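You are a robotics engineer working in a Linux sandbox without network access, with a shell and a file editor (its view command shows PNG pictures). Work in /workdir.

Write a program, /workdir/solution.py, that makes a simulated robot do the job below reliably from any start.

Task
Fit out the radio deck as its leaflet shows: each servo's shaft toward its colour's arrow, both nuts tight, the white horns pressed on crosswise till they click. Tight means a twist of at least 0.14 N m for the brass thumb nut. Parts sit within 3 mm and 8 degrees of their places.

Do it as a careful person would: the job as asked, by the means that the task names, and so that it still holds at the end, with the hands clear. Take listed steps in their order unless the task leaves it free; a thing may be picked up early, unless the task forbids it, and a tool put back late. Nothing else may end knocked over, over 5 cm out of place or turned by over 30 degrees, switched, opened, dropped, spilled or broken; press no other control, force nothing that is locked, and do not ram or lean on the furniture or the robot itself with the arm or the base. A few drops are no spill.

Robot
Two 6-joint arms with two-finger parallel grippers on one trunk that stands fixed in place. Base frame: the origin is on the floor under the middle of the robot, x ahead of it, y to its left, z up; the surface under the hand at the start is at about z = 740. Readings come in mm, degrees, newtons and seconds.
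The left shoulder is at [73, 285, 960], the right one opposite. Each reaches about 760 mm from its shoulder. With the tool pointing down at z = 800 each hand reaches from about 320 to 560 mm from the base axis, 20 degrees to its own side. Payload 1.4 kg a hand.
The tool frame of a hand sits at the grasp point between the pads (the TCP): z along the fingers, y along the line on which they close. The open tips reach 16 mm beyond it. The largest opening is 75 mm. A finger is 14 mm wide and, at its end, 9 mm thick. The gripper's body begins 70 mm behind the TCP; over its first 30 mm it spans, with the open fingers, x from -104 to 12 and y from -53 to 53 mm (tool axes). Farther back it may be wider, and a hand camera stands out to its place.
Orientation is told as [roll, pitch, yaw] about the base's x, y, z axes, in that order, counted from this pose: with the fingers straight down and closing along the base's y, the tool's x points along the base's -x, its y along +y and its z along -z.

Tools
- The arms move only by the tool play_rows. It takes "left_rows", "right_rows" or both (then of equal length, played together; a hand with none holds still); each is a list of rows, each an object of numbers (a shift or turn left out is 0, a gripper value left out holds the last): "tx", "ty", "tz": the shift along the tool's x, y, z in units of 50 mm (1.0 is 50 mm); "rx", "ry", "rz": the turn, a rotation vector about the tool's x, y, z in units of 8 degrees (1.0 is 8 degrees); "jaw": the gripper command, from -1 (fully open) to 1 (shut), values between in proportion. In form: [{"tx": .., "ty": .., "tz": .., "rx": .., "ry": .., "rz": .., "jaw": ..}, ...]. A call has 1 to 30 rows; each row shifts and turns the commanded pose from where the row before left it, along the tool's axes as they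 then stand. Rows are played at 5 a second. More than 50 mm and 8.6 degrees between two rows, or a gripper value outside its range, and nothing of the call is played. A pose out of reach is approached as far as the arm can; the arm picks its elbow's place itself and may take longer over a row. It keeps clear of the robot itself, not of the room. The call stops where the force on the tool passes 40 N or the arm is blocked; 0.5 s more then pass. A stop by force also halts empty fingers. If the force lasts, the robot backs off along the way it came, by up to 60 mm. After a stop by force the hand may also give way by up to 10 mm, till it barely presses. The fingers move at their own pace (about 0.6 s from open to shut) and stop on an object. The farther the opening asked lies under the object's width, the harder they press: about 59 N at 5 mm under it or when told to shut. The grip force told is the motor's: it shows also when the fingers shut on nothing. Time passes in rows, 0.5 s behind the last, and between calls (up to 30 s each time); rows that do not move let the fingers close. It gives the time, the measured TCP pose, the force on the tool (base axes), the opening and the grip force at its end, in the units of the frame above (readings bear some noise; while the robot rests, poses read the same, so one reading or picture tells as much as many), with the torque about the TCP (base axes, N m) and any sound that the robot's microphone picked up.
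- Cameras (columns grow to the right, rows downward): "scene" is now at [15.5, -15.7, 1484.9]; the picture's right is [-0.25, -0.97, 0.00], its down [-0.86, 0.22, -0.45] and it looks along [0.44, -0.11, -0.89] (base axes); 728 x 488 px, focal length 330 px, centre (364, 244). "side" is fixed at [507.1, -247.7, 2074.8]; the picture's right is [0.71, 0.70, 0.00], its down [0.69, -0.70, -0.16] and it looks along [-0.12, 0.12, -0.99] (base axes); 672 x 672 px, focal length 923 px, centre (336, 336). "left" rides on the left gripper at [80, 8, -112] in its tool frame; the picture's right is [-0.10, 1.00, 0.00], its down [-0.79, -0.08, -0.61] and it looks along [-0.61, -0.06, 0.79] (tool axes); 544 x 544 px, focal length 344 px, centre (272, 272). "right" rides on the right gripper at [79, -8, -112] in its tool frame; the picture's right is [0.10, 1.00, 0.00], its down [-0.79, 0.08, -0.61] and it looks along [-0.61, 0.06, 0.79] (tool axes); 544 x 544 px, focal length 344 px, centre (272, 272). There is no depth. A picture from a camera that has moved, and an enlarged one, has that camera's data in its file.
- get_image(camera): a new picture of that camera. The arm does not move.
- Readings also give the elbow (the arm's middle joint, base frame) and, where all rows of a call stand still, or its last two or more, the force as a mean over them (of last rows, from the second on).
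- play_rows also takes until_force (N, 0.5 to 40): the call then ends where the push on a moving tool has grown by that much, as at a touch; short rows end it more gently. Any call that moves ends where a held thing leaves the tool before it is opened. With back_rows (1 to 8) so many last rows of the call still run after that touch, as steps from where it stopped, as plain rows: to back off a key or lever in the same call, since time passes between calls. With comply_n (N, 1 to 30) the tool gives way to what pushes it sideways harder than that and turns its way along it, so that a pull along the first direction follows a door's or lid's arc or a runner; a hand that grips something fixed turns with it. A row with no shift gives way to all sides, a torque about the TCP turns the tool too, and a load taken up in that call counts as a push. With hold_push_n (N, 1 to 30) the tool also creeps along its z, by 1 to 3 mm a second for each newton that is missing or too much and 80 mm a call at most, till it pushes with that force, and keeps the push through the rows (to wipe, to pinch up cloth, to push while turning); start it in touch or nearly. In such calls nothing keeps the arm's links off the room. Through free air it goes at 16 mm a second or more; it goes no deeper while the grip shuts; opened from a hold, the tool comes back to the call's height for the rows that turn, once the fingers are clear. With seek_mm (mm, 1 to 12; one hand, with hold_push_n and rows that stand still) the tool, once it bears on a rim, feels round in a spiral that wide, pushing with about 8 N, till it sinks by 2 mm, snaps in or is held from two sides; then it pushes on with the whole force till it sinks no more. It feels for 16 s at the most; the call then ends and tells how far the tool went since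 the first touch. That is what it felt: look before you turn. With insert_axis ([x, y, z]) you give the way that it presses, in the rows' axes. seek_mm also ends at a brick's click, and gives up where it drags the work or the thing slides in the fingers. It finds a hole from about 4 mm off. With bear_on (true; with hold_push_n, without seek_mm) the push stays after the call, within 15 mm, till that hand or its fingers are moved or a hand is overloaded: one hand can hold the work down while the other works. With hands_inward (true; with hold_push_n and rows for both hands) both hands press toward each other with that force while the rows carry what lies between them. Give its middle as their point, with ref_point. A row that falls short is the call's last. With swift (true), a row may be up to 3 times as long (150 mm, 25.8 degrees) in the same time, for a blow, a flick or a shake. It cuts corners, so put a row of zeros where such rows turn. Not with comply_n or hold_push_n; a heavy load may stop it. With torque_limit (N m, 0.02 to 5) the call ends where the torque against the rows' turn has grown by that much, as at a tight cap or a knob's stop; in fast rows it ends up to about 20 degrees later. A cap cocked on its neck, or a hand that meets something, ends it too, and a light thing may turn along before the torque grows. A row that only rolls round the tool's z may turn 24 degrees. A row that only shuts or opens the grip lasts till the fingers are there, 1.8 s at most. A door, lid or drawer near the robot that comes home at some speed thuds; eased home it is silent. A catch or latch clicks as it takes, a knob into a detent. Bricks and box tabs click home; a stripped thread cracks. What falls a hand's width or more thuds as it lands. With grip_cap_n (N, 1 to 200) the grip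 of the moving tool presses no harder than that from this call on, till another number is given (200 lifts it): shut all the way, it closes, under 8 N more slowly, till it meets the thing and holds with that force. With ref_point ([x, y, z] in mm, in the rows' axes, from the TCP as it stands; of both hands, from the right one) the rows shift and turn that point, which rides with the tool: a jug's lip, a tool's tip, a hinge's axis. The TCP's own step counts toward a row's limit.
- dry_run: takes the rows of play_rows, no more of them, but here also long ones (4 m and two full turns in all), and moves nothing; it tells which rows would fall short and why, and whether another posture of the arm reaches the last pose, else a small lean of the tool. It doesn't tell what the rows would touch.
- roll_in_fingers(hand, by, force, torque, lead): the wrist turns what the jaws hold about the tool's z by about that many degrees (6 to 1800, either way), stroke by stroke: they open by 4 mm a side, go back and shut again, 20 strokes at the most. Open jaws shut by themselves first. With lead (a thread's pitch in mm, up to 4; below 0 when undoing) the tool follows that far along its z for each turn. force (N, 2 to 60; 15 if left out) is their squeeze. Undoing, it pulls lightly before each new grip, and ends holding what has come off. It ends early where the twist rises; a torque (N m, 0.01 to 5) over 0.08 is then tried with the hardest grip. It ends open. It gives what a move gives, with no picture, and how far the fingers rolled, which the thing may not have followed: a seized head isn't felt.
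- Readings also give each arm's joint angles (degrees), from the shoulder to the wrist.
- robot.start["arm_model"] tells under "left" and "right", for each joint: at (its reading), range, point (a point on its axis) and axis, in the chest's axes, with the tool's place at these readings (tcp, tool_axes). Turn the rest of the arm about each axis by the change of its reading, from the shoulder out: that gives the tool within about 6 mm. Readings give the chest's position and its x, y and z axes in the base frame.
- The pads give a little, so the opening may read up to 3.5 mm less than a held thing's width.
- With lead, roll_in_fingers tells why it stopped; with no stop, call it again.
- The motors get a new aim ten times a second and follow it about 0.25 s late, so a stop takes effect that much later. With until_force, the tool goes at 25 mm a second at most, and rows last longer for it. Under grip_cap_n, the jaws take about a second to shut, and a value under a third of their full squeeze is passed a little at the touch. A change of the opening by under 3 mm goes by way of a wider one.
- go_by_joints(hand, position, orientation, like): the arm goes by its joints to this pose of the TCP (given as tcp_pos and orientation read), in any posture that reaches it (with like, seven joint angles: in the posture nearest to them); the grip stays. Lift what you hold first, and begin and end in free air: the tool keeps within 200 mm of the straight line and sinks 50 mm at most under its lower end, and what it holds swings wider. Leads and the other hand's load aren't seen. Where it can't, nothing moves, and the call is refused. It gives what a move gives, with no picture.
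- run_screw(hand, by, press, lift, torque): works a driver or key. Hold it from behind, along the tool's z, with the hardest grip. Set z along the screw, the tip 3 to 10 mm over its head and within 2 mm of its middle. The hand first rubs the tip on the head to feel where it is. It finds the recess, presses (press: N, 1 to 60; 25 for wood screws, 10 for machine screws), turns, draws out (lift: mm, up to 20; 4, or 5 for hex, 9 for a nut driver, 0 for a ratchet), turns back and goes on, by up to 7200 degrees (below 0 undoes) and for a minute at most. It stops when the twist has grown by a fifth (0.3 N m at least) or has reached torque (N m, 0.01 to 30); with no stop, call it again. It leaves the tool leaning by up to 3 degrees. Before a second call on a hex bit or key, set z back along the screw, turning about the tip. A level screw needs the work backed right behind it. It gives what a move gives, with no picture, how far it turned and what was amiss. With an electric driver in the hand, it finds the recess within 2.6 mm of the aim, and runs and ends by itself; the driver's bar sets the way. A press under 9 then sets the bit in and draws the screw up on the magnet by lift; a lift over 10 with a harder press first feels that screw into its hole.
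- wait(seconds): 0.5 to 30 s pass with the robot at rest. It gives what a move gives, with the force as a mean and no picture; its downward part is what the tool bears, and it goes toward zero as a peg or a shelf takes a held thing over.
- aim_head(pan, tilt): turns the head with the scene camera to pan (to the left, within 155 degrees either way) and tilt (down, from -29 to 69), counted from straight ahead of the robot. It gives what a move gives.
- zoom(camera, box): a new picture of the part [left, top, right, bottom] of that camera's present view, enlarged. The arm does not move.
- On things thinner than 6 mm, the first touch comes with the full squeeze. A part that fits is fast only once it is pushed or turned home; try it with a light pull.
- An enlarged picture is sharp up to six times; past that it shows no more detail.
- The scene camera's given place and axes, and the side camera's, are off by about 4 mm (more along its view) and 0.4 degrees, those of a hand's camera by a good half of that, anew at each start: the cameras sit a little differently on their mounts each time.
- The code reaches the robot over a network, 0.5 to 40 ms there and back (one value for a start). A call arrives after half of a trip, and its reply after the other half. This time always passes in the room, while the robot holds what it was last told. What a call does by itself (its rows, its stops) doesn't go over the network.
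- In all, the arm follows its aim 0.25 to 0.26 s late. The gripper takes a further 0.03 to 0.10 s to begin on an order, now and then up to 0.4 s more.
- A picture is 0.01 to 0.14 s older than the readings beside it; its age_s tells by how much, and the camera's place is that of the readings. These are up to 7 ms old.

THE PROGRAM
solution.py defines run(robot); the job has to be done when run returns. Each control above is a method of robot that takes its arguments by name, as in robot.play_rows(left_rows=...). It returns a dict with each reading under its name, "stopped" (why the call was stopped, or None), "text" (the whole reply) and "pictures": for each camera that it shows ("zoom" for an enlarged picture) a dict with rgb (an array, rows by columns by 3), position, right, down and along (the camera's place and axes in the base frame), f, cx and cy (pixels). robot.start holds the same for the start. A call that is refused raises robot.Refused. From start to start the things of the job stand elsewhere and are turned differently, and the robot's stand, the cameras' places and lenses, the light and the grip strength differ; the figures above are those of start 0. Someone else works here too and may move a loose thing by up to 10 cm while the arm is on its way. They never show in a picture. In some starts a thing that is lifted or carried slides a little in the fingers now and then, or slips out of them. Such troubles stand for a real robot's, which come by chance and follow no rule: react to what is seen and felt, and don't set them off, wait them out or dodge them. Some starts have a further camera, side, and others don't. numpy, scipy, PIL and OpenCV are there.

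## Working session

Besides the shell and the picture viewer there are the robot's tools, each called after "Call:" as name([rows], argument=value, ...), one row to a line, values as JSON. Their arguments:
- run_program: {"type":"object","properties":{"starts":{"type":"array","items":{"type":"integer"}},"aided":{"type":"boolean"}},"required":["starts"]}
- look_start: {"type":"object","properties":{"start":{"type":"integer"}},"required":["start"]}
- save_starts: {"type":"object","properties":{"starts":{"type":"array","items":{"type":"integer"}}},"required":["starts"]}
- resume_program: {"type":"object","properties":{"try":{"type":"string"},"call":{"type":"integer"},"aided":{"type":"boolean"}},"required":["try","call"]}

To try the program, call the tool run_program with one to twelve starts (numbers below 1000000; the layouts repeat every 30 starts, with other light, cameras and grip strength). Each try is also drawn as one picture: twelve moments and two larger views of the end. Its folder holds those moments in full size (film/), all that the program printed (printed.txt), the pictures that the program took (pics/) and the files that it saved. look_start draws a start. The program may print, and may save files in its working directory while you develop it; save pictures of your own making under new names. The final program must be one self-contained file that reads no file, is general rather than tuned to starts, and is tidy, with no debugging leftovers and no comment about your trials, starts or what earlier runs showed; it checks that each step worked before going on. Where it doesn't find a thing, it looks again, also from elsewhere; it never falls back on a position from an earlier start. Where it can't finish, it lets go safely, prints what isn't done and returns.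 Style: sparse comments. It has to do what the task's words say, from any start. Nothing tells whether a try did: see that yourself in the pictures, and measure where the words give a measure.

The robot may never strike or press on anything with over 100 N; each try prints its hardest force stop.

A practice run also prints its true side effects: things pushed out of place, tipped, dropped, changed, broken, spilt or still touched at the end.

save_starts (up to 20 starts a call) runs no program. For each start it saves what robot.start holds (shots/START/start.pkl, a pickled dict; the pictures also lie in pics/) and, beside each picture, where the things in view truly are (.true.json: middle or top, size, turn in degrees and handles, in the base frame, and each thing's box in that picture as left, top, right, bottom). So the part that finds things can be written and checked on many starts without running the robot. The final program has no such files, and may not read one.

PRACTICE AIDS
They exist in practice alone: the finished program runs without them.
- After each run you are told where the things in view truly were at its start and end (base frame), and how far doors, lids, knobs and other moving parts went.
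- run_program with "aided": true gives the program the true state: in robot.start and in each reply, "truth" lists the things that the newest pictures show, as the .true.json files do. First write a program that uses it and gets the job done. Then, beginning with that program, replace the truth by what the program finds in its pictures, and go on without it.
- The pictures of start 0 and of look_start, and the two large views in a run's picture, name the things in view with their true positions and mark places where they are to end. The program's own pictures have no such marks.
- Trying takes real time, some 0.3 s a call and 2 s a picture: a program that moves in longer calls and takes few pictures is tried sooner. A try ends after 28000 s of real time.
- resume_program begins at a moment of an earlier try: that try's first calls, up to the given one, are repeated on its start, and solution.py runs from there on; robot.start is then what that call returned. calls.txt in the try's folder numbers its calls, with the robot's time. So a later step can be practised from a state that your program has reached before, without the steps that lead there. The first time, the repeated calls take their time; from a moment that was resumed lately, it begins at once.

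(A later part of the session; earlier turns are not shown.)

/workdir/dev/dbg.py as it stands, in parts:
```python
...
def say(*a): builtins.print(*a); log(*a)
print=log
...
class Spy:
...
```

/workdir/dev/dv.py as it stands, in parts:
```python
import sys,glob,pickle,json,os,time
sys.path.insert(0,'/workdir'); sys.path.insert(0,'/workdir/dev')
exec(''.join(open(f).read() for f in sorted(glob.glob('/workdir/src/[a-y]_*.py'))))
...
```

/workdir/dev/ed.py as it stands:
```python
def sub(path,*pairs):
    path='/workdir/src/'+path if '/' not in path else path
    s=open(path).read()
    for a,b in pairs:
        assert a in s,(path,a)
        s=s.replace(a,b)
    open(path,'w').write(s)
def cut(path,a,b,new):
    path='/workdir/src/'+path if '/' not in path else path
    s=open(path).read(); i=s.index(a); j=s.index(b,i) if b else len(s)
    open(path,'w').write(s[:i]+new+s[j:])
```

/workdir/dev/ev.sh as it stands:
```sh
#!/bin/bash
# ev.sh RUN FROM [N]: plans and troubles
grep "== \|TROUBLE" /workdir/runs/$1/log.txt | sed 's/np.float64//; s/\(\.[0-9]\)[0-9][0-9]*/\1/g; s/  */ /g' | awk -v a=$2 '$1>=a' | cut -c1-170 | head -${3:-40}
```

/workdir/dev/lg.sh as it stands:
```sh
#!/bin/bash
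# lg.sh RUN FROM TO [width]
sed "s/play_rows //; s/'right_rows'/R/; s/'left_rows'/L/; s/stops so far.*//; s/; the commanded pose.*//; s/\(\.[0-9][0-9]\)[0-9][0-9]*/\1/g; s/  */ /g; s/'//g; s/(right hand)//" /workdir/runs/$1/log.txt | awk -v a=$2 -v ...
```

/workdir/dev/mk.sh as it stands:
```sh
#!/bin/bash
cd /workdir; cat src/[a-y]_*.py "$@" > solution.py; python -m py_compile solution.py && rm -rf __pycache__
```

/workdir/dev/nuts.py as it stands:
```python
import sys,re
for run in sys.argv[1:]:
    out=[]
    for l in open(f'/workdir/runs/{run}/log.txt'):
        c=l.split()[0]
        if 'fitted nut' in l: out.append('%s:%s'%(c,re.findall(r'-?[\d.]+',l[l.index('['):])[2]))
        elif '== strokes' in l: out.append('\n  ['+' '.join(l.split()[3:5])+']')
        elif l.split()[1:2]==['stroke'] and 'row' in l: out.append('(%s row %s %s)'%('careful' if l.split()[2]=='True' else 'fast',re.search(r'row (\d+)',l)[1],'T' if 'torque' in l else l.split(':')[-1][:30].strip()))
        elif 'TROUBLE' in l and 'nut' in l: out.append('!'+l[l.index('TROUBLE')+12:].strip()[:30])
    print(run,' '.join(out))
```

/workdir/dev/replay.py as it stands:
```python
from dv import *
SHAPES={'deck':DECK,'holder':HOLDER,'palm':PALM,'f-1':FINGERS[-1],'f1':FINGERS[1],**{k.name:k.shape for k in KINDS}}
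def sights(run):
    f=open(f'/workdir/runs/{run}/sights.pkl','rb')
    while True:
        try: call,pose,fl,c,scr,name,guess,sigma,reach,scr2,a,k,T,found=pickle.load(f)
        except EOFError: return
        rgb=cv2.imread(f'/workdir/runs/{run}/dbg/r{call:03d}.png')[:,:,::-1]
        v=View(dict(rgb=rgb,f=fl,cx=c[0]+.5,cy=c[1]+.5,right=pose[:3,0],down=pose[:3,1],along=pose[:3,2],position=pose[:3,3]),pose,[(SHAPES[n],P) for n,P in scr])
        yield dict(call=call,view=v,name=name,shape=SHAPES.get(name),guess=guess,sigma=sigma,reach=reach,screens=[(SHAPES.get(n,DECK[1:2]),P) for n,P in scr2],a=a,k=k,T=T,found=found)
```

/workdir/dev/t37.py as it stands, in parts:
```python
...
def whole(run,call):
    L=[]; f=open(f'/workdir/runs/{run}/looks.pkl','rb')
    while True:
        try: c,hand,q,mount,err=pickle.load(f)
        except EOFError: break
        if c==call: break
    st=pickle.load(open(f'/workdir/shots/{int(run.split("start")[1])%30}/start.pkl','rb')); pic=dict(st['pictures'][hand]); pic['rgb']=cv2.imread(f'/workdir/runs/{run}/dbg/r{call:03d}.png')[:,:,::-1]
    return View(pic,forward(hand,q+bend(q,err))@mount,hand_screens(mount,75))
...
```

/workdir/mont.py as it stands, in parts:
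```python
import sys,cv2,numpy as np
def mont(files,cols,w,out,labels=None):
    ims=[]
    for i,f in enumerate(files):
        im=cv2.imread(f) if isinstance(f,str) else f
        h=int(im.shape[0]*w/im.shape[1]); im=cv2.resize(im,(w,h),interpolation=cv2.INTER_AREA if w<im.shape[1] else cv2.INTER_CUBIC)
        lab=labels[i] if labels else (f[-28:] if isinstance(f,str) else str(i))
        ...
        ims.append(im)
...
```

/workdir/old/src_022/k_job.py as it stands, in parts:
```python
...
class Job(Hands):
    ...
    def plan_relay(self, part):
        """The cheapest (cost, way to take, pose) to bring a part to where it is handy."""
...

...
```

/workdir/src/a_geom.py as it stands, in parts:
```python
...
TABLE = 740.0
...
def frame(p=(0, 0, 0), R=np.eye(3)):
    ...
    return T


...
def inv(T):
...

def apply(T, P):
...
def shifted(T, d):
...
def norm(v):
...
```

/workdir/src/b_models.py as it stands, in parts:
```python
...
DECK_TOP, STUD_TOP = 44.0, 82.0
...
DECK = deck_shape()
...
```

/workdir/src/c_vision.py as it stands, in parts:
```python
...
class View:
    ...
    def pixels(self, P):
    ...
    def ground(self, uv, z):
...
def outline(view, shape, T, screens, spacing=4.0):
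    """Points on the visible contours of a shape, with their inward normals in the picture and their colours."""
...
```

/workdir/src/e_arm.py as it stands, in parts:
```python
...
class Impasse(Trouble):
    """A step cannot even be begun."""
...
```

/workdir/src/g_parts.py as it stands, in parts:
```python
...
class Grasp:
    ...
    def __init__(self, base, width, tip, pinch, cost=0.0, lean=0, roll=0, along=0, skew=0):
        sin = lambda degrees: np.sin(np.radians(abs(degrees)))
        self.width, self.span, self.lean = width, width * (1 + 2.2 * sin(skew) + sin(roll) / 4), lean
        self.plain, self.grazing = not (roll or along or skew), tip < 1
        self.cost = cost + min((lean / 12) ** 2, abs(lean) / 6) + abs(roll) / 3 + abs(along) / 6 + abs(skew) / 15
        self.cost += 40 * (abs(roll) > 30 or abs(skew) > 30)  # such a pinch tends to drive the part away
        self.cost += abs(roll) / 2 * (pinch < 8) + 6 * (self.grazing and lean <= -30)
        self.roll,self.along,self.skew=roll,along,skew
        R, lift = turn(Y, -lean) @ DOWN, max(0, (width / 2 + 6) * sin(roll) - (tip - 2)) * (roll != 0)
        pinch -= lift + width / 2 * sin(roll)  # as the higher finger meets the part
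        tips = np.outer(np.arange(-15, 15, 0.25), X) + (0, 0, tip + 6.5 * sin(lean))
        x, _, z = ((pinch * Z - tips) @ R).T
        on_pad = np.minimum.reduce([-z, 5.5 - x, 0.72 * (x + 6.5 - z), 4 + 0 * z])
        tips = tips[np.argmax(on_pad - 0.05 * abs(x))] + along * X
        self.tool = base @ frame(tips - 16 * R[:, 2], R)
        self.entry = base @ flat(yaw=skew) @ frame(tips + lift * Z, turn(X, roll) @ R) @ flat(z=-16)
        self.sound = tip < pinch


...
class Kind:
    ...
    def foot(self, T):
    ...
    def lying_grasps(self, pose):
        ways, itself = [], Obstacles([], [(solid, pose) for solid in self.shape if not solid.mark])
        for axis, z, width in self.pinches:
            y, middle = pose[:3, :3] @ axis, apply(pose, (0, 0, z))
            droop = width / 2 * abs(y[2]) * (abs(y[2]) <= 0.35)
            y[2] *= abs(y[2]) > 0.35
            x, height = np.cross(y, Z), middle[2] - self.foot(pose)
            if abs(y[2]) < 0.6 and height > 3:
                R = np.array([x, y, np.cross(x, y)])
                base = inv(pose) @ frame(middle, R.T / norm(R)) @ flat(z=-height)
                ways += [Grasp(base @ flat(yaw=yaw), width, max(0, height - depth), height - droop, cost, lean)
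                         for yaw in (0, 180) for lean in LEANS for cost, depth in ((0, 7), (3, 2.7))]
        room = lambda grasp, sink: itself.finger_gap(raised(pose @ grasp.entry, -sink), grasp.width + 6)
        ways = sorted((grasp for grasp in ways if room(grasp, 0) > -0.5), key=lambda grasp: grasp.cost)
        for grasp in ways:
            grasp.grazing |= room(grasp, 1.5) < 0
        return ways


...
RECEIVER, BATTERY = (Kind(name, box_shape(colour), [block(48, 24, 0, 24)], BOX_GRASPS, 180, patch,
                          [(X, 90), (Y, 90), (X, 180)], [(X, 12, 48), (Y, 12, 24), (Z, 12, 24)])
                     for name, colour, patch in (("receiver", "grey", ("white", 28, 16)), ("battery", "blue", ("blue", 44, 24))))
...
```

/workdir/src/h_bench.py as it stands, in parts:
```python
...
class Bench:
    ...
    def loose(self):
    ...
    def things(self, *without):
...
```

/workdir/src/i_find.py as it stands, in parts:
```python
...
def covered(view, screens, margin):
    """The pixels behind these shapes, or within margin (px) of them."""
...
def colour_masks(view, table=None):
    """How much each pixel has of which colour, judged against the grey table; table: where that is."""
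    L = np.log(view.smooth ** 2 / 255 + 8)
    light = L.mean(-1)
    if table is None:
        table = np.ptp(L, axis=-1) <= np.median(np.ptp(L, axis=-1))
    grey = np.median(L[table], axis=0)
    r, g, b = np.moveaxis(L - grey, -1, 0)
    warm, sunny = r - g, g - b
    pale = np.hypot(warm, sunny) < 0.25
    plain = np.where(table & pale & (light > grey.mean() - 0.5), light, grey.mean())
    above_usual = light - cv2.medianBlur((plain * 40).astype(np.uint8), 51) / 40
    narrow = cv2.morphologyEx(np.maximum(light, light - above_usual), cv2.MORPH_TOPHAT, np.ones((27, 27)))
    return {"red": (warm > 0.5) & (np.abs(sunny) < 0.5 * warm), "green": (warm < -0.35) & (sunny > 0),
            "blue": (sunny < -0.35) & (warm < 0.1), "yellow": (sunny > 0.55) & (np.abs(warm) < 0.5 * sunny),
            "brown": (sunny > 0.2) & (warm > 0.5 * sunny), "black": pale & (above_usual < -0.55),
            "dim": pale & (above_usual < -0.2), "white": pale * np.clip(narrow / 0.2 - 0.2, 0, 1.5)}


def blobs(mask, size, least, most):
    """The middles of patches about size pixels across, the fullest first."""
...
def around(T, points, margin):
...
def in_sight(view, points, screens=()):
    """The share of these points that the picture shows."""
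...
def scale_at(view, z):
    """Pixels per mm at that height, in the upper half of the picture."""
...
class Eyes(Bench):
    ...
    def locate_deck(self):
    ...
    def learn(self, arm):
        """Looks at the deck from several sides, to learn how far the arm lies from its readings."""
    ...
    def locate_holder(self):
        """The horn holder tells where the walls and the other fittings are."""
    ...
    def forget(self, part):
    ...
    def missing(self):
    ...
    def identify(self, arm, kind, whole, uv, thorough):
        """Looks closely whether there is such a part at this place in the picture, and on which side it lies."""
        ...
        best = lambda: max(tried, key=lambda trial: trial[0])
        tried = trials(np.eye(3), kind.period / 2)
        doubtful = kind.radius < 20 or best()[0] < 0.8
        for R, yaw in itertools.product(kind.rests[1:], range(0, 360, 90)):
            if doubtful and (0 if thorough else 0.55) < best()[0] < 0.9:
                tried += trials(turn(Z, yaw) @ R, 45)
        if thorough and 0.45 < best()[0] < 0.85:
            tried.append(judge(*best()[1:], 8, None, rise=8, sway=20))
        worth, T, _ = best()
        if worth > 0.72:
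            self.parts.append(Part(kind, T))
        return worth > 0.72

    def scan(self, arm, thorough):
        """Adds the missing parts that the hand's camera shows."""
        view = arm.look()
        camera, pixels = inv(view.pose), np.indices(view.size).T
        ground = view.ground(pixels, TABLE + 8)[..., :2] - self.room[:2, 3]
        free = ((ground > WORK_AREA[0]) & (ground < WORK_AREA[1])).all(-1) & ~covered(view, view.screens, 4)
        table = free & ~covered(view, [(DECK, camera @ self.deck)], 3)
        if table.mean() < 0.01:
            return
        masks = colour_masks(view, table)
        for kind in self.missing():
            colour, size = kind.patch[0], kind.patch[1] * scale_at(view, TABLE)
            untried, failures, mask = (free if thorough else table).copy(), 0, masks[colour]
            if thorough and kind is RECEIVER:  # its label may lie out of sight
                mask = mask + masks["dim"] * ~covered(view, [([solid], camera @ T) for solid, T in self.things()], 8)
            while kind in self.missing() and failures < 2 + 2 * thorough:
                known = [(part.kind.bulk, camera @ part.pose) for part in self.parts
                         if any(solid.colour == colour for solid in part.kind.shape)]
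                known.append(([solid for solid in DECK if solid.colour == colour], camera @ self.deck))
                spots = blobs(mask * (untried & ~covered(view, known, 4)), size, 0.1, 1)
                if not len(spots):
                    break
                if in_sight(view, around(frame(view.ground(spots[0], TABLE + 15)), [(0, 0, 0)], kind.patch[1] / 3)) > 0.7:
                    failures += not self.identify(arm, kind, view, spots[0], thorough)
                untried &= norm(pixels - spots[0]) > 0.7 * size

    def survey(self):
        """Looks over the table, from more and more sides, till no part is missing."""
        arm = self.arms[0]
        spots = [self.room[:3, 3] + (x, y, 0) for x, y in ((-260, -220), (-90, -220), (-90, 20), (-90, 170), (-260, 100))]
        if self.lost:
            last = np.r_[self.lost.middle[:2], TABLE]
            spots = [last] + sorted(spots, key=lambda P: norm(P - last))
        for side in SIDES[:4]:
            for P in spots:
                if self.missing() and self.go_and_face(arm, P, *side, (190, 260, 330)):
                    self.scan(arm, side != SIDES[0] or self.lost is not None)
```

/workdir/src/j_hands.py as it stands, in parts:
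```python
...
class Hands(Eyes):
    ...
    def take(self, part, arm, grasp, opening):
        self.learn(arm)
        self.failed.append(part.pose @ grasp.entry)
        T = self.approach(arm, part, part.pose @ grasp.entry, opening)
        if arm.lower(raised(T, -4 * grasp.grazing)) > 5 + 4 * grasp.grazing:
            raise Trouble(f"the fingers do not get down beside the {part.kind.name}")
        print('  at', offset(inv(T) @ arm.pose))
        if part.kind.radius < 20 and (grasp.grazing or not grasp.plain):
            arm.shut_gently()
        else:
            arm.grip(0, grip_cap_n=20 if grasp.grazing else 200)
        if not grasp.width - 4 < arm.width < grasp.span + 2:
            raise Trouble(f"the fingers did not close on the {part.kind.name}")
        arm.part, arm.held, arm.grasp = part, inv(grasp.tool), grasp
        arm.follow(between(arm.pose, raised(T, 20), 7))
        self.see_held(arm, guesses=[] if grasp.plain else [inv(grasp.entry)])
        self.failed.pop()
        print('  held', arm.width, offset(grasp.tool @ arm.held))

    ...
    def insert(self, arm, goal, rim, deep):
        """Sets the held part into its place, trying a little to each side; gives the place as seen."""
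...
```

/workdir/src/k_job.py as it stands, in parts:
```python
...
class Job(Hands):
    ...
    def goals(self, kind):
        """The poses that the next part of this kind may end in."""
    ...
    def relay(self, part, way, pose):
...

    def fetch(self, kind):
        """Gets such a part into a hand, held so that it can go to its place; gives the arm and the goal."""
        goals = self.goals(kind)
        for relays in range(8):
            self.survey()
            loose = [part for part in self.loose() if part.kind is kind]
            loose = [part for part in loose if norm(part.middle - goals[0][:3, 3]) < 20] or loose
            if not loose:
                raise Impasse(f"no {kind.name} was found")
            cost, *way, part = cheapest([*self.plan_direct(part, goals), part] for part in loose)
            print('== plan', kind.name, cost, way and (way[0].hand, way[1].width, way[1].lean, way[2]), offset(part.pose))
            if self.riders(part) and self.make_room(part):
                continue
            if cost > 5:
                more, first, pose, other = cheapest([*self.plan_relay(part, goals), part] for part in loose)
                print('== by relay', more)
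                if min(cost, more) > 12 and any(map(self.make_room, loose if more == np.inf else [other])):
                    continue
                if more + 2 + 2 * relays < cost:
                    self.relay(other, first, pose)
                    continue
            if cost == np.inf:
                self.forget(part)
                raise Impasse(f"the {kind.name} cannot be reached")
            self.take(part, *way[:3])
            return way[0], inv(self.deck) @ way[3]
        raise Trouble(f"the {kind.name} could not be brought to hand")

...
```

```bash
cd /workdir; cat > dev/t42.py <<'E'
from replay import *
best={}
for s in sights('036_start186'):
    if s['call']>72: break
    if s['call'] in (70,72) and s['found']>best.get(s['call'],{'found':0})['found']: best[s['call']]=s
ims=[]
for c,s in best.items():
    v=s['view']; im=v.rgb[:,:,::-1].copy(); T=inv(v.pose)@s['T']
    P,n,t=outline(v,s['shape'],T,v.screens+s['screens'],spacing=3)
    for u,w in v.pixels(apply(T,P)): cv2.circle(im,(int(u),int(w)),1,(255,0,255),-1)
    ims.append(cv2.resize(im,(480,480)))
ims.append(cv2.resize(cv2.imread('/workdir/runs/036_start186/dbg/r068.png'),(480,480)))
cv2.imwrite('/workdir/tmp/a.png',np.hstack(ims))
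E
cd dev; python t42.py; cat ../src/c_vision.py | sed -n 1,200p
```

```text
# ---------------------------------------------------------------- pictures

COLOURS = ["grey", "any", "black", "white", "red", "green", "blue", "yellow", "wood"]
# In the shade a white part is no lighter than the table, but still warmer.
ALSO = np.array([COLOURS.index("wood" if colour == "white" else colour) for colour in COLOURS])


def shades(smooth):
    """How much there is of each of COLOURS, in steps that make a clear edge; the first two are always nil."""
    L = np.log(smooth ** 2 / 255 + 8)
    r, g, b = np.moveaxis(L, -1, 0)
    return np.stack([0 * r, 0 * r, -L.max(-1) / 0.25, L.min(-1) / 0.05, (r - g) / 0.3, (g - r) / 0.25, (b - r) / 0.3,
                     (g - b) / 0.3, (r - b) / 0.1], -1)


class View:
    """One picture; pose is the camera's place in the room, screens are (shape, pose in the camera) in front."""

    def __init__(self, picture, pose=None, screens=()):
        self.rgb = picture["rgb"]
        self.f, self.centre = picture["f"], np.array([picture["cx"], picture["cy"]]) - 0.5
        self.size = np.array(self.rgb.shape[1::-1])
        axes = np.c_[picture["right"], picture["down"], picture["along"]]
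        self.told = frame(picture["position"], Rotation.from_matrix(axes).as_matrix())
        self.pose = self.told if pose is None else pose
        self.screens = list(screens)
        self.smooth = cv2.GaussianBlur(np.sqrt(self.rgb.astype(np.float32) * 255), (0, 0), 0.7)

    def pixels(self, P):
        return self.centre + self.f * P[..., :2] / np.maximum(P[..., 2:], 1.0)

    def rays(self, uv):
        uv = np.asarray(uv, float)
        return np.concatenate([(uv - self.centre) / self.f, np.ones(uv.shape[:-1] + (1,))], -1)

    def ground(self, uv, z):
        d = self.rays(uv) @ self.pose[:3, :3].T
        return self.pose[:3, 3] + d * (z - self.pose[2, 3]) / np.minimum(d[..., 2:], -0.05)

    def inside(self, uv, border=2):
        return ((uv >= border) & (uv < self.size - 1 - border)).all(-1)


def hidden(P, shape, T, margin):
    """Which of the camera-frame points P lie behind the shape at pose T."""
    eye, rays = inv(T)[:3, 3], P @ T[:3, :3]
    out = np.zeros(len(P), bool)
    for solid in shape:
        if not solid.mark and len(P):
            near, far = solid.span(eye, rays, margin)
            out |= (near < far) & (near < 0.999) & (far > 0)
    return out


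def outline(view, shape, T, screens, spacing=4.0):
    """Points on the visible contours of a shape, with their inward normals in the picture and their colours."""
    eye = inv(T)[:3, 3]
    A, B, owner = [], [], []
    for k, solid in enumerate(shape):
        if solid.colour:
            a, b, n1, n2 = solid.edges.transpose(1, 0, 2)
            rim = (((eye - a) * n1).sum(1) > 0) != (((eye - a) * n2).sum(1) > 0)
            A.append(a[rim]), B.append(b[rim]), owner.append(np.full(rim.sum(), k))
    A, B, owner = map(np.concatenate, (A, B, owner))
    depth = np.maximum(np.minimum(apply(T, A)[:, 2], apply(T, B)[:, 2]), 80)
    length = norm(np.cross(B - A, A - eye)) / norm(A - eye) * view.f / depth
    count = np.where(length > 1.0, np.ceil(length / spacing), 0).astype(int)
    i = np.repeat(np.arange(len(A)), count)
    t = (np.arange(len(i)) - np.repeat(np.cumsum(count) - count, count) + 0.5) / count[i]
    P, along, owner = A[i] + t[:, None] * (B - A)[i], (B - A)[i], owner[i]
    colours = np.array([COLOURS.index(solid.colour or "grey") for solid in shape])[owner]
    inward = np.cross(along, P - eye)
    inward *= (np.sign((inward * (np.array([solid.middle for solid in shape])[owner] - P)).sum(1)) / norm(inward))[:, None]
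    Q = apply(T, P)
    keep = view.inside(view.pixels(Q), 3) & (Q[:, 2] > 30)
    keep[keep] = ~hidden(Q[keep], shape, T, -0.15)
    for other, pose in screens:
        keep[keep] = ~hidden(Q[keep], other, pose, 0.7)
    for k, solid in enumerate(shape):
        twins = keep & (colours == COLOURS.index(solid.colour or "grey")) & (owner != k)
        if solid.colour and not solid.mark and twins.any():
            twins &= ~np.array([other.mark for other in shape])[owner]
            near, far = solid.span(eye, P[twins] - 0.3 * inward[twins] - eye)
            keep[twins] = near > far
    normal = (inward[keep] @ T[:3, :3].T)[:, :2]
    return P[keep], normal / norm(normal)[:, None], colours[keep]


def edge_candidates(view, uv, normal, colours, reach, keep=4):
    """The best edges across each contour point that have its colour inside: their distances (px) and weights."""
    s = np.arange(-reach - 3, reach + 4, dtype=np.float32)
    line = uv[:, None] + s[:, None] * normal[:, None]
    profile = 0
    for k in (-1.2, 0, 1.2):
        at = (line + k * (normal[:, ::-1] * (1, -1))[:, None]).astype(np.float32)
        profile = profile + cv2.remap(view.smooth, at[..., 0], at[..., 1], cv2.INTER_LINEAR,
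                                      borderMode=cv2.BORDER_REPLICATE) / 3
    g = norm(profile[:, 3:-1] - profile[:, 1:-3])
    left, mid, right = g[:, :-2], g[:, 1:-1], g[:, 2:]
    shade = shades(profile)[np.arange(len(uv)), :, np.stack([colours, ALSO[colours]])]
    fits = np.clip((shade[..., 5:-1] - shade[..., 1:-5]).max(0) + (colours < 2)[:, None], 0, 1)
    where = s[3:-3] + 0.5 * (left - right) / np.minimum(left - 2 * mid + right, -1e-3)
    weight = np.where((mid >= left) & (mid > right) & (mid > 4), fits * mid ** 2 / (mid ** 2 + 15.0 ** 2), 0)
    best = np.argsort(-weight, axis=1)[:, :keep]
    return np.take_along_axis(where, best, 1), np.take_along_axis(weight, best, 1)


def fit_edges(view, shape, T0, sigma, reach, screens=(), start=None, axes=np.eye(3)):
    """Refines a pose in the camera's frame. sigma: how far it may lie from T0, along and about the given axes.

    Gives the pose, the share of its contour that was found, and what the picture tells of it (6 x 6)."""
    basis = np.kron(np.eye(2), axes)
    prior = basis @ np.diag(1 / np.asarray(sigma, float) ** 2) @ basis.T
    T = T0 if start is None else start
    screens = view.screens + list(screens)
    scale = view.f / np.clip(T[2, 3], 120, 2000)
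    grain = np.hypot(0.5, 0.12 * scale)
    reach = max(5 * grain, reach * scale)
    while True:
        P, normal, colours = outline(view, shape, T, screens)
        if len(P) < 8:
            return T, 0.0, np.zeros((6, 6))
        uv0 = view.pixels(apply(T, P))
        where, weight = edge_candidates(view, uv0, normal, colours, int(np.ceil(reach)))
        final = reach <= 5 * grain
        for width in np.geomspace(reach * 0.6, 1.4 * grain if final else reach * 0.25, 5):
            Q = apply(T, P)
            uv = view.pixels(Q)
            d = where - ((uv - uv0) * normal).sum(1)[:, None]
            like = weight * np.exp(-0.5 * (d / width) ** 2)
            like /= like.sum(1, keepdims=True) + 0.15
            w = like.sum(1)
            r = (like * d).sum(1) / (w + 1e-9)
            g = np.c_[normal * view.f, -((uv - view.centre) * normal).sum(1)] / Q[:, 2:] @ T[:3, :3]
            J = np.c_[g, np.radians(np.cross(P, g))]
            w = w * min(1.0, 30 / len(P)) / max(grain, 0.4 * width) ** 2
            H = J.T @ (J * w[:, None])
            T = T @ step(np.linalg.solve(H + prior, J.T @ (w * r) - prior @ offset(inv(T0) @ T)))
        if final:
            found = ((np.abs(d) < 2.5 * grain) & (weight > 0.08)).any(1)
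            grey = colours == 0  # on the grey table it often shows no edge at all
            return T, np.average(np.maximum(found, 0.4 * grey), weights=1 - 0.7 * grey), H
        reach = max(5 * grain, reach * 0.45)


def search(view, shape, T0, shift, spin, axes=np.eye(3), keep=3):
    """Likely poses in the camera's frame: slid along the first two axes, turned about the third through the first solid."""
    radius = max(norm(solid.points).max() for solid in shape)
    cell = max(0.8, radius / 60, shift / 25, T0[2, 3] / view.f)
    k = min(1.0, T0[2, 3] / view.f / cell)
    small = cv2.GaussianBlur(cv2.resize(view.smooth, None, fx=k, fy=k, interpolation=cv2.INTER_AREA), (0, 0), 0.9)
    gy, gx = np.gradient(small, axis=(0, 1))
    tensor = np.stack([gx * gx, 2 * gx * gy, gy * gy]).sum(-1)
    slopes = np.gradient(shades(small), axis=(1, 0))
    slides = 1.3 * cell * np.arange(-int(shift / cell / 1.3), int(shift / cell / 1.3) + 1)
    slides = np.stack(np.meshgrid(slides, slides), -1).reshape(-1, 2) @ axes[:, :2].T
    turns = int(spin * radius / cell / 130 + 0.5)
    tried = []
    for angle in np.linspace(-spin, spin, 2 * turns + 1) if turns else [0]:
        T = T0 @ frame(shape[0].middle, turn(axes[:, 2], angle)) @ frame(-shape[0].middle)
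        P, normal, colours = outline(view, shape, T, [], 2.5 * max(1.0, len(shape) / 6) / k)
        Q = apply(T, P) + (slides @ T0[:3, :3].T)[:, None]
        uv = view.pixels(Q)
        u, v = np.moveaxis(np.clip((uv + 0.5) * k, 0, np.array(small.shape[1::-1]) - 1).astype(int), -1, 0)
        xx, xy, yy = tensor[:, v, u]
        nx, ny = normal.T
        across = xx * nx * nx + xy * nx * ny + yy * ny * ny
        fits = np.clip(6 * np.maximum(*(slopes[0][v, u, c] * nx + slopes[1][v, u, c] * ny for c in (colours, ALSO[colours])))
                       + (colours < 2), 0, 1)
        score = (view.inside(uv) * fits * across ** 2 / ((xx + yy + 3.0 ** 2) * (xx + yy + 1e-6))).sum(1) / (len(P) + 5)
        tried += [(score[i], shifted(T, T0[:3, :3] @ slides[i])) for i in np.argsort(-score)[:12]]
    best = []
    for score, T in sorted(tried, key=lambda way: -way[0]):
        apart = [offset(inv(other) @ T) for _, other in best]
        if all(norm(d[:3]) + np.radians(norm(d[3:])) * radius / 2 > 4 * cell for d in apart):
            best.append((score, T))
        if len(best) == keep or score < 0.75 * best[0][0]:
            break
    return [T for _, T in best]
```

View /workdir/tmp/a.png

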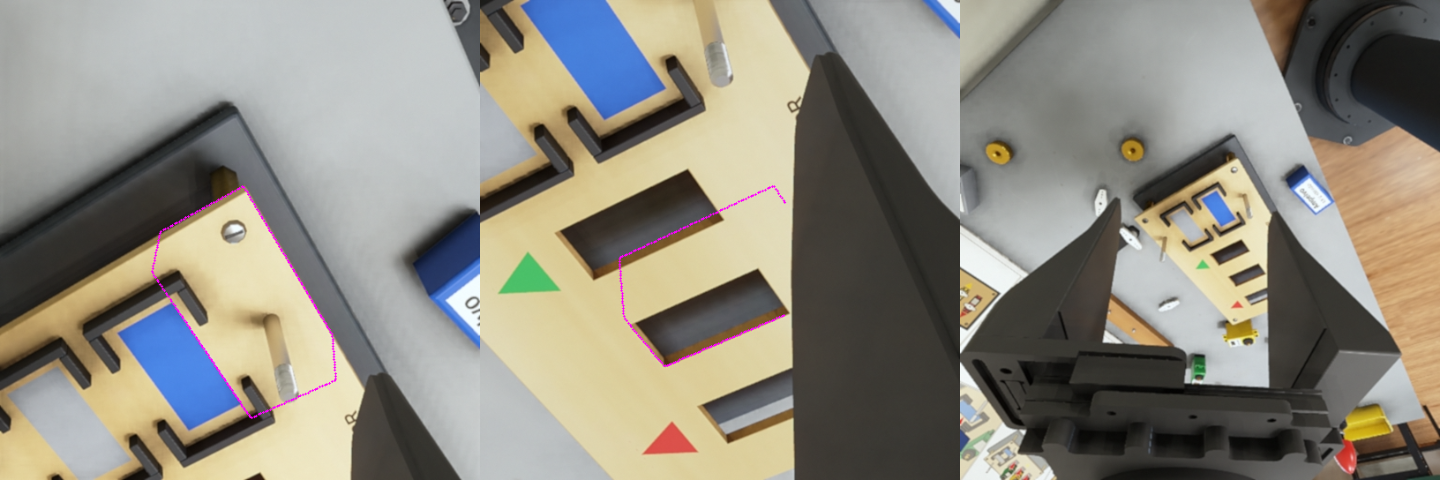

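```bash
cd /workdir; for r in 183 188 191 195 203; do echo "--- $r"; grep -n -i "stopped\|leant\|out of reach\|thud\|heard" runs/036_start$r/log.txt | grep -v "snap\|click\|torque\|twist\|Setback\|  stroke\|TROUBLE" | cut -c1-420 | head -8; done; grep -l "leant" runs/036_*/log.txt
```

```text
--- 183
140:183     play_rows {'right_rows': 19} [194.9, -382.3, 862.3] [26.6, 9.2, 68.9] F [0.7, -0.6, 0.0] T [0.06, 0.03, 0.01] w 33.8 0.1 right hand out of reach, approached as far as the arm can: row 15 (row 15: the arm would meet the robot's body; short by 6.0 mm and 0.0 degrees)
--- 188
630:839     play_rows {'right_rows': 1, 'grip_cap_n': 200} [420.4, -253.9, 777.5] [-1.2, 4.4, 27.9] F [-2.4, -0.6, 0.3] T [0.0, -0.03, 0.02] w 17.1 0.1 stops so far: 1, the hardest at 40 N stopped in row 1 (right hand): the force on the tool passed its limit at 40 N (the readings are from after the stop); the commanded pose is now the measured one
--- 191
--- 195
170:225     play_rows {'right_rows': 28} [303.4, -254.9, 869.7] [1.9, 2.4, -68.3] F [0.4, -0.4, -0.2] T [0.02, 0.04, 0.03] w 0.2 43.2 stopped in row 15 (right hand): the held thing left the tool; the commanded pose is now the measured one
--- 203
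89:128     play_rows {'right_rows': 18} [261.9, -163.7, 843.8] [-1.0, -1.1, -16.7] F [-0.9, 0.0, -0.5] T [0.04, -0.02, 0.03] w 0.0 42.8 stopped in row 15 (right hand): the held thing left the tool; the commanded pose is now the measured one
534:752     play_rows {'right_rows': 1, 'grip_cap_n': 40} [193.4, -326.1, 838.6] [-0.8, 21.2, 46.4] F [-0.8, -0.7, -0.3] T [-0.02, 0.03, -0.03] w 27.0 0.1 stops so far: 1, the hardest at 40 N stopped in row 1 (right hand): the force on the tool passed its limit at 40 N (the readings are from after the stop); the commanded pose is now the measured one
```

```bash
cd /workdir; dev/ev.sh 036_start188 780 30 | cut -c1-170; dev/ev.sh 036_start191 800 12 | cut -c1-170; python dev/nuts.py 036_start203 | cut -c1-400
```

```text
821 == plan horn inf [] [ 445.8 -238.7 746.6 90.1 -32.9 -44.1]
821 == by relay 23.9
821 == relay horn right 36 35 True [ 445.8 -238.7 746.6 90.1 -32.9 -44.1] [ 465.4 -151.9 745.2 -2. 33.8 168. ]
827 TROUBLE there is less room at the horn than it seemed
829 == plan horn inf [] [ 444.6 -235.4 746.8 80. -54.4 -39.6]
829 == by relay 55.0
829 == relay horn right 36 0 True [ 444.6 -235.4 746.8 80. -54.4 -39.6] [ 465.3 -141.2 746.8 94. -6.2 6.7]
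839 TROUBLE the fingers did not close on the horn
841 == plan horn inf [] [ 441.9 -238.6 748.9 74.3 -63.7 -37.3]
841 == by relay 63.4
841 == relay horn right 11.4 10 True [ 441.9 -238.6 748.9 74.3 -63.7 -37.3] [ 480.8 -171.6 748.1 -8. 122.1 130.6]
845 TROUBLE the horn is not where it was
874 == plan horn inf [] [ 347.1 177.6 750.3 -9.7 -152.7 -83.4]
874 == by relay 134.1
874 == relay horn left 36 -35 True [ 347.1 177.6 750.3 -9.7 -152.7 -83.4] [ 466. -44.2 754.8 -10.2 -175.2 -3.2]
889 TROUBLE the fingers did not close on the horn
891 == plan horn inf [] [ 335.8 175. 750.7 -11.6 -152. -83.1]
891 == by relay 111.6
891 == relay horn left 36 -25 True [ 335.8 175. 750.7 -11.6 -152. -83.1] [434.7 23.4 759.8 107.7 -3.9 10.1]
897 TROUBLE the horn is not where it was
909 == plan horn inf [] [ 337.1 172.7 749.5 -66.1 -167.4 0. ]
909 == by relay 72.1
909 == relay horn right 11.4 50 True [ 337.1 172.7 749.5 -66.1 -167.4 0. ] [ 465.4 -156.5 748.3 -100. 0. -0. ]
949 == plan horn inf [] [ 467.3 -154.9 746.2 -18.7 -123.6 -129.2]
949 == by relay 23.7
949 == relay horn right 36 -15 True [ 467.3 -154.9 746.2 -18.7 -123.6 -129.2] [ 465.4 -151.9 750.3 -3.1 -34.3 -168. ]
977 == plan horn 2.0 ('right', 36, 0, (50.0)) [ 467.7 -151.3 740. -0. 0. 7.5]
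822 == plan horn inf [] [ 470.4 -464.6 740. 0. 0. 29.9]
822 == by relay 30.8
822 == relay horn right 36 50 True [ 470.4 -464.6 740. 0. 0. 29.9] [ 401.3 -151.9 740. 0. 0. 120. ]
830 TROUBLE the fingers do not get down beside the horn
832 == plan horn inf [] [ 466.2 -465.8 740. 0. 0. 33.6]
832 == by relay 43.0
832 == relay horn right 36 50 True [ 466.2 -465.8 740. 0. 0. 33.6] [ 401.3 -151.9 740. 0. 0. 180. ]
844 TROUBLE the horn is not in the fingers as it was
863 == plan horn 0.8 ('right', 36, 0, (50.0)) [ 403.2 -148.8 740. -0. 0. -179.9]
036_start203 !nut is not where it was 293:4.6 
  [right 33] 351:3.6 363:3.2 376:2.6 389:2. 402:1.5 414:0.9 428:0.4 
  [right 11] 466:2.3 477:2. 486:2.4 497:1.9 507:1.5 517:-0.3 (careful row 9 T) 529:1.2 557:2.3 567:2.1 578:1.6 588:0.3 (careful row 4 T) 600:1.7 628:1.8 639:1.4 (fast row 4 T) 649:1. 675:1.2 (fast row 3 T) 685:1.6 712:1.3 (fast row 3 T) 722:1.4 748:0.9 !fingers did not close on the n 
  [right 9] 762:-0.8 (careful row 7 T) 774:1.5 800:1.5 (fast row 3 T) 811:1.7 837:1.2 846:1. 856:-0.1 (careful row 4 T) 868:0.9 
  [right 33] 888:0. 902:-0.3 918:-1.1 (careful row 23 T) 933:-1.5 
  [right 11] 950:0.8 978:0.4 991:0.4 1004:0.1 (careful row 3 T) 1016:0.2 1044:0. 1057:-0. (careful row 3 T) 1069:-0.2
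```

```bash
cd /workdir; grep -a "wrench\|  stroke" runs/036_start203/log.txt | awk '$1>515' | cut -c1-90 | awk '{ if($2=="wrench") printf "%s:%s ", $1, $3; else print "| " $3,$4,$6,$7,$8}' | cut -c1-220; cat dev/wr.py; python dev/wr.py 036 | cut -c1-250
```

```text
| True False in row 9
535:0.18 536:0.21 537:0.18 538:0.16 539:0.14 540:0.21 541:0.25 542:0.27 543:0.05 544:0.0 545:0.03 546:0.01 547:0.04 548:0.03 549:0.12 550:0.14 | True False   
| False False   
| False False   
| False False   
| True False in row 4
606:0.05 607:0.04 608:0.0 609:0.04 610:0.07 611:0.0 612:0.01 613:0.06 614:0.03 615:0.04 616:0.04 617:0.06 618:0.09 619:0.03 620:0.07 621:0.06 | True False   
| False False   
| False False in row 4
653:0.07 654:0.06 655:0.05 656:0.0 657:-0.01 658:0.08 659:0.06 660:0.03 661:0.06 662:-0.01 663:0.08 664:0.04 665:0.08 666:0.0 667:0.08 668:0.04 | True False   
| False False in row 3
690:0.06 691:0.05 692:0.08 693:0.05 694:0.08 695:0.04 696:0.06 697:0.05 698:0.04 699:0.03 700:0.03 701:0.04 702:0.04 703:0.09 704:0.09 705:0.05 | True False   
| False False in row 3
726:0.04 727:0.03 728:0.05 729:0.03 730:0.04 731:0.03 732:0.04 733:0.03 734:-0.01 735:0.07 736:0.07 737:0.08 738:0.07 739:0.04 740:0.02 741:0.06 | True False   
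| True False in row 7
779:0.05 780:0.03 781:0.02 782:0.1 783:0.09 784:0.15 785:0.07 786:0.06 787:0.02 788:0.02 789:0.04 790:0.05 791:0.06 792:0.09 793:0.07 794:0.05 | True False   
| False False in row 3
816:0.07 817:0.03 818:0.09 819:0.02 820:0.13 821:0.17 822:0.02 823:0.09 824:0.02 825:0.05 826:0.1 827:0.03 828:0.05 829:0.1 830:0.07 831:0.05 | True False   
| False False   
| False False   
| True False in row 4
873:0.08 874:0.24 875:0.33 876:0.5 | True True   
| True False   
| True False   
| True False in row 23
937:0.26 938:0.29 939:0.4 | True True   
956:0.37 957:0.07 958:0.12 959:0.13 960:0.07 961:0.12 962:0.08 963:0.08 964:0.05 965:0.12 966:0.06 967:0.07 968:0.05 969:0.1 970:-0.02 971:0.02 | True False   
| True False   
| True False   
| True False in row 3
1022:0.09 1023:0.23 1024:0.18 1025:0.18 1026:0.24 1027:0.22 1028:0.28 1029:0.19 1030:0.16 1031:0.15 1032:0.17 1033:0.21 1034:-0.01 1035:0.1 1036:0.04 1037:0.08 | True False   
| True False   
| True False in row 3
1075:0.29 1076:0.53 | True True   
import sys,re,glob,numpy as np
for f in sorted(glob.glob(f'/workdir/runs/{sys.argv[1]}_start*/log.txt')):
    out=[]; seq=[]
    for l in open(f):
        if '== strokes' in l: out.append('|')
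        m=re.match(r"(\d+) +wrench (\S+) \[([^\]]*)\]",l)
        if m: seq.append('%.2f'%float(m[2])); lead=float(m[3].split()[5])
        if ' stroke ' in l and seq: out.append(('%s' if 'True True' in l else '(%s)')%(' '.join(seq[-4:])+' @%.1f'%lead)); seq=[]
    print(f.split('/')[-2][4:],*out)
start183 | | 0.24 0.40 0.35 @2.8 | 0.18 0.19 0.32 0.40 @3.0 | 0.17 0.26 0.41 @2.6
start184 | | 0.29 0.28 0.31 0.34 @2.4 | 0.06 0.15 0.35 0.33 @2.7 | 0.17 0.23 0.37 0.47 @2.9
start186
start188 | | 0.15 0.21 0.24 0.42 @2.4 | 0.35 0.27 0.32 0.52 @3.1 | 0.02 0.28 0.24 0.44 @2.4
start191 | | 0.26 0.36 0.43 @3.2 | (0.10 0.14 0.25 0.15 @1.7) 0.14 0.23 0.29 0.44 @3.2 | 0.40 0.54 @3.3
start193 | | 0.22 0.36 0.34 @1.7 | (0.19 0.22 0.15 0.21 @1.6) 0.30 0.35 @2.6 | 0.23 0.29 0.47 @2.7
start195 | | 0.25 0.30 0.33 0.37 @2.9 | 0.10 0.16 0.34 0.39 @3.1 | 0.02 0.16 0.41 0.49 @2.9
start197 | | 0.16 0.25 0.34 0.43 @3.0 | 0.25 0.41 @2.0 | 0.18 0.27 0.35 0.41 @3.1
start199 | | 0.30 0.22 0.41 0.24 @2.1 | 0.17 0.23 0.37 0.46 @3.0 | 0.53 0.62 @3.1
start201 | | 0.34 0.29 0.32 0.33 @2.7 | 0.04 0.14 0.33 0.38 @2.2 | 0.22 0.42 0.34 @2.9
start203 | | (0.04 0.03 0.12 0.14 @1.1) (0.09 0.03 0.07 0.06 @0.4) (0.08 0.00 0.08 0.04 @0.5) (0.04 0.09 0.09 0.05 @0.5) (0.07 0.04 0.02 0.06 @0.3) | (0.06 0.09 0.07 0.05 @0.4) (0.05 0.10 0.07 0.05 @0.3) 0.08 0.24 0.33 0.50 @2.1 | 0.26 0.29 0.40 @2.8
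start209 | | (0.14 0.09 0.12 0.13 @1.2) (0.17 0.27 0.25 0.20 @1.8) 0.11 0.17 0.36 0.30 @1.5 | 0.17 0.13 0.34 0.39 @2.9 | 0.15 0.43 0.25 @2.7
```

```bash
cd /workdir; dev/lg.sh 036_start188 821 841 200 | grep -v "sight strap\|sight deck"; grep -E "^(83[4-9]) " runs/036_start188/moves.txt | cut -c1-140; ls runs/036_start188/dbg | grep -E "^(82[0-9]|83[0-9]|84[0-9]).jpg"
```

```text
821 sight horn 1.00 [ 0.1 0.8 0.6 -1.8 0.6 -0.4]
821 fitted horn on the yellow servo 1.0 [ 0.1 0.8 0.6 -1.8 0.6 -0.4]
821 == plan horn inf [] [ 445.8 -238.7 746.6 90.1 -32.9 -44.1]
821 == by relay 23.94
821 == relay horn right 36 35 True [ 445.8 -238.7 746.6 90.1 -32.9 -44.1] [ 465.4 -151.9 745.2 -2. 33.8 168. ]
824 go_by_joints {hand: left, position: [219.58, 364.78, 1266.82], orientation: [-8.78, -67.46, 32.74], like: [-21.2, -37.0, 0.0, 75.8, 73.8, 92.2, 4.6]} [219.8, 365.0, 1266.5] [-8.7, -67.1, 33.0] F [
827 sight horn 0.98 [ -3. -2.3 -1.2 1.5 -11.4 17.5]
827 TROUBLE there is less room at the horn than it seemed
827 Setback: there is less room at the horn than it seemed.
829 == plan horn inf [] [ 444.6 -235.4 746.8 80. -54.4 -39.6]
829 == by relay 55.05
829 == relay horn right 36 0 True [ 444.6 -235.4 746.8 80. -54.4 -39.6] [ 465.3 -141.2 746.8 94. -6.2 6.7]
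832 sight horn 0.93 [ 1.1 2.1 2.3 -0.5 -3.6 5.5]
834 sight horn 0.97 [ 0.9 0.5 1.5 0.7 -1.7 2.6]
838 at [ 0.2 -0.7 0.9 -0. 0.1 0.3]
839 {R: 1, grip_cap_n: 200} [420.4, -253.9, 777.5] [-1.2, 4.4, 27.9] F [-2.4, -0.6, 0.3] T [0.0, -0.03, 0.02] w 17.1 0.1 
839 TROUBLE the fingers did not close on the horn
839 Setback: the fingers did not close on the horn.
840 {R: 1} [421.1, -252.9, 776.2] [-1.1, 4.0, 27.9] F [-1.1, 0.2, 0.0] T [-0.02, -0.03, -0.01] w 25.1 0.1 
841 {R: 8} [420.6, -252.7, 884.5] [-0.9, 4.7, 28.0] F [-0.4, 1.0, -0.5] T [-0.01, -0.02, -0.02] w 25.1 0.2 
841 == plan horn inf [] [ 441.9 -238.6 748.9 74.3 -63.7 -37.3]
841 == by relay 63.48
841 == relay horn right 11.4 10 True [ 441.9 -238.6 748.9 74.3 -63.7 -37.3] [ 480.8 -171.6 748.1 -8. 122.1 130.6]
835 r 3 [ 435.9 -241.3  768.4] aim-read [-0.9 -0.9 -3. ] [-0.2  0.3  0.5] Fz 1.9 Tz 0.03 w 50.5
836 r 1 [ 435.5 -242.1  765.3] aim-read [-1.  -0.3 -3. ] [-0.3  0.2  0.5] Fz 0.9 Tz 0.02 w 50.5
837 r 1 [ 436.2 -242.2  763.1] aim-read [-1.9 -0.1 -3.6] [-0.1  0.5  0.3] Fz 0.7 Tz 0.06 w 50.5
838 r 1 [ 435.1 -242.5  761.1] aim-read [-1.4  0.3 -3. ] [-0.   0.2  0.1] Fz 0.7 Tz 0.0 w 50.5
839 r 1 [ 437.4 -244.1  775.1] aim-read [0. 0. 0.] [0. 0. 0.] Fz 0.3 Tz 0.02 w 17.1
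821.jpg
827.jpg
832.jpg
834.jpg
845.jpg
```

```bash
cd /workdir; python mont.py tmp/a.png 4 360 runs/036_start188/dbg/{827,832,834,845}.jpg
```

```text
(no output)
```

View /workdir/tmp/a.png

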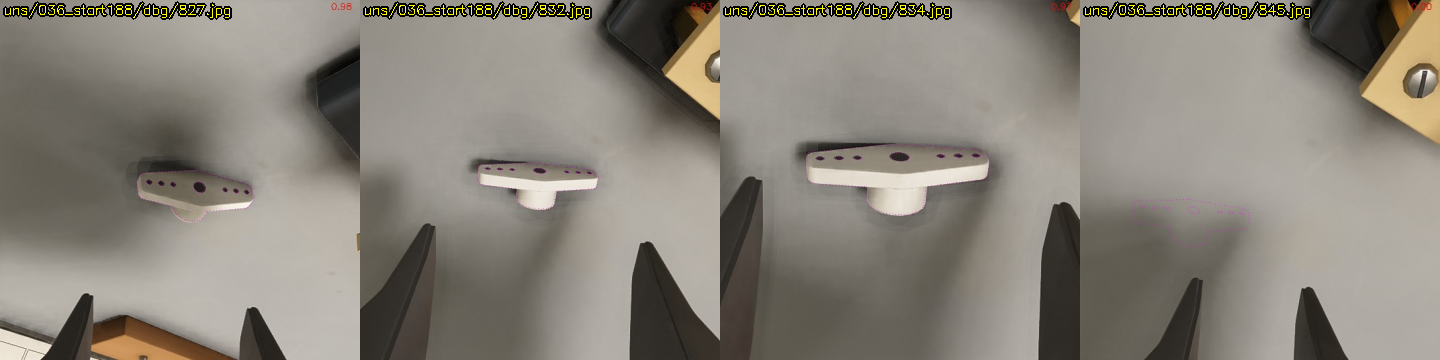

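```bash
cd /workdir; cat > /tmp/ed2.py <<'E'
import sys; sys.path.insert(0,'/workdir/dev')
from ed import *
sub('src/g_parts.py',
('''        self.roll,self.along,self.skew=roll,along,skew
''',''),
('''max(0, height - depth), height - droop, cost, lean)''','''max(0, height - droop - depth), height - droop, cost, lean)'''))
sub('src/j_hands.py',
('''(grasp.grazing or not grasp.plain):''','''not (grasp.plain and part.upright):'''))
sub('src/i_find.py',
('''"dim": pale & (above_usual < -0.2),''','''"pale": pale, "dim": pale & (above_usual < -0.2),'''),
('''        worth, T, _ = best()
        if worth > 0.72:
''','''        worth, T, _ = best()
        if kind is RECEIVER:  # a grey outline alone also fits the edges of other things
            inside = covered(whole, [(kind.bulk, inv(whole.pose) @ T)], 0) & ~covered(whole, whole.screens, 2)
            print('  pale', worth, colour_masks(whole)["pale"][inside].mean())
            worth *= colour_masks(whole)["pale"][inside].sum() > 0.6 * inside.sum()
        if worth > 0.72:
'''))
cut('src/i_find.py','        masks = colour_masks(view, table)','    def survey','''        masks, misses = colour_masks(view, table), {kind: [] for kind in self.missing()}
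        untried = {kind: (free if thorough else table).copy() for kind in misses}
        for kind in [*misses] * 2:  # a miss no longer counts once it has turned out to be another part
            colour, size = kind.patch[0], kind.patch[1] * scale_at(view, TABLE)
            mask = masks[colour]
            if thorough and kind is RECEIVER:  # its label may lie out of sight
                mask = mask + masks["dim"] * ~covered(view, [([solid], camera @ T) for solid, T in self.things()], 8)
            while kind in self.missing():
                known = [(part.kind.bulk, camera @ part.pose) for part in self.parts
                         if any(solid.colour == colour for solid in part.kind.shape)]
                known.append(([solid for solid in DECK if solid.colour == colour], camera @ self.deck))
                unknown = ~covered(view, known, 4)
                spots = blobs(mask * (untried[kind] & unknown), size, 0.1, 1)
                if not len(spots) or sum(unknown[v, u] for u, v in misses[kind]) >= 2 + 2 * thorough:
                    break
                shown = in_sight(view, around(frame(view.ground(spots[0], TABLE + 15)), [(0, 0, 0)], kind.patch[1] / 3))
                if shown > 0.7 and not self.identify(arm, kind, view, spots[0], thorough):
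                    misses[kind].append(spots[0])
                untried[kind] &= norm(pixels - spots[0]) > 0.7 * size

''')
sub('src/k_job.py',
('''    def fetch(self, kind):
''','''    def clear_deck(self, kind):
        """Takes a part of another kind that has come to lie on the deck back to the table."""
        for other in self.loose():
            if other.kind is not kind and other.kind.foot(other.pose) > TABLE + DECK_TOP - 5:
                cost, way, pose = self.plan_relay(other, self.goals(other.kind))
                if cost == np.inf:
                    self.forget(other)
                    raise Impasse(f"the {other.kind.name} lies on the deck, out of reach")
                self.relay(other, way, pose)
                return True
        return False

    def fetch(self, kind):
'''),
('''                if min(cost, more) > 12 and any(map''','''                if min(cost, more) > 40 and self.clear_deck(kind):
                    continue
                if min(cost, more) > 12 and any(map'''))
E
python /tmp/ed2.py; cat > dev/e21.py <<'E'
def run(robot):
    job=Job(Spy(robot)); job.locate_deck(); arm=job.arms[0]; job.learn(arm); job.locate_holder(); job.survey()
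    pickle.dump([(p.kind.name,shifted(p.pose,-job.stand[:3,3])) for p in job.parts],open('found.pkl','wb'))
    say([k.name for k in job.missing()],[l.split('pale')[1].strip()[:30] for l in open('log.txt') if ' pale' in l][-3:])
E
dev/mk.sh dev/dbg.py dev/e21.py; cat dev/truth.py | head -30
```

```text
import json,glob,numpy as np
def truth(i):
    out=[]
    for f in sorted(glob.glob(f'/workdir/shots/{i%30}/pics/*.true.json')):
        for t in json.load(open(f))['things']:
            if not any(o['name']==t['name'] and np.allclose(o['centre'],t['centre'],atol=1.5) for o in out): out.append(t)
    return out
if __name__=='__main__':
  for i in range(30):
    T=truth(i); h=[t for t in T if t['name']=='horn holder']
    ref=h[0]['centre'] if h else None
    n=sum(any(k in t['name'] for k in ('servo','receiver','battery','strap','thumb nut')) for t in T)
    print(i,ref and ref[:2],h and h[0]['yaw'],n,[(t['name'][:12],[int(a-b) for a,b in zip(t['centre'],(ref or [0,0])[:2]+[740])],t['yaw'],t['tilt'],t['size']) for t in T if 'leaflet' in t['name']],[(t['name'][:10],[int(a-b) for a,b in zip(t['centre'],(ref or [0,0])[:2]+[740])]) for t in T if not any(k in t['name'] for k in ('servo','receiver','battery','strap','thumb nut','leaflet','deck','holder','black prop'))])
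KEYS={'red servo':'red','green servo':'green','yellow servo':'yellow','blue radio battery':'battery','grey receiver':'receiver','black clamp strap':'strap','white servo horn':'horn','brass thumb nut':'nut','plywood deck':'deck'}
def layout(i):
    T=truth(i); c=[t for t in T if t['name']=='red nose cone'][0]['centre']
    return dict(holder=(c[0]+190,c[1]-340),things=[(KEYS[t['name']],t['centre'][0],t['centre'][1],t['foot_top_z'][0],t['yaw'],t['tilt']) for t in T if t['name'] in KEYS])
```

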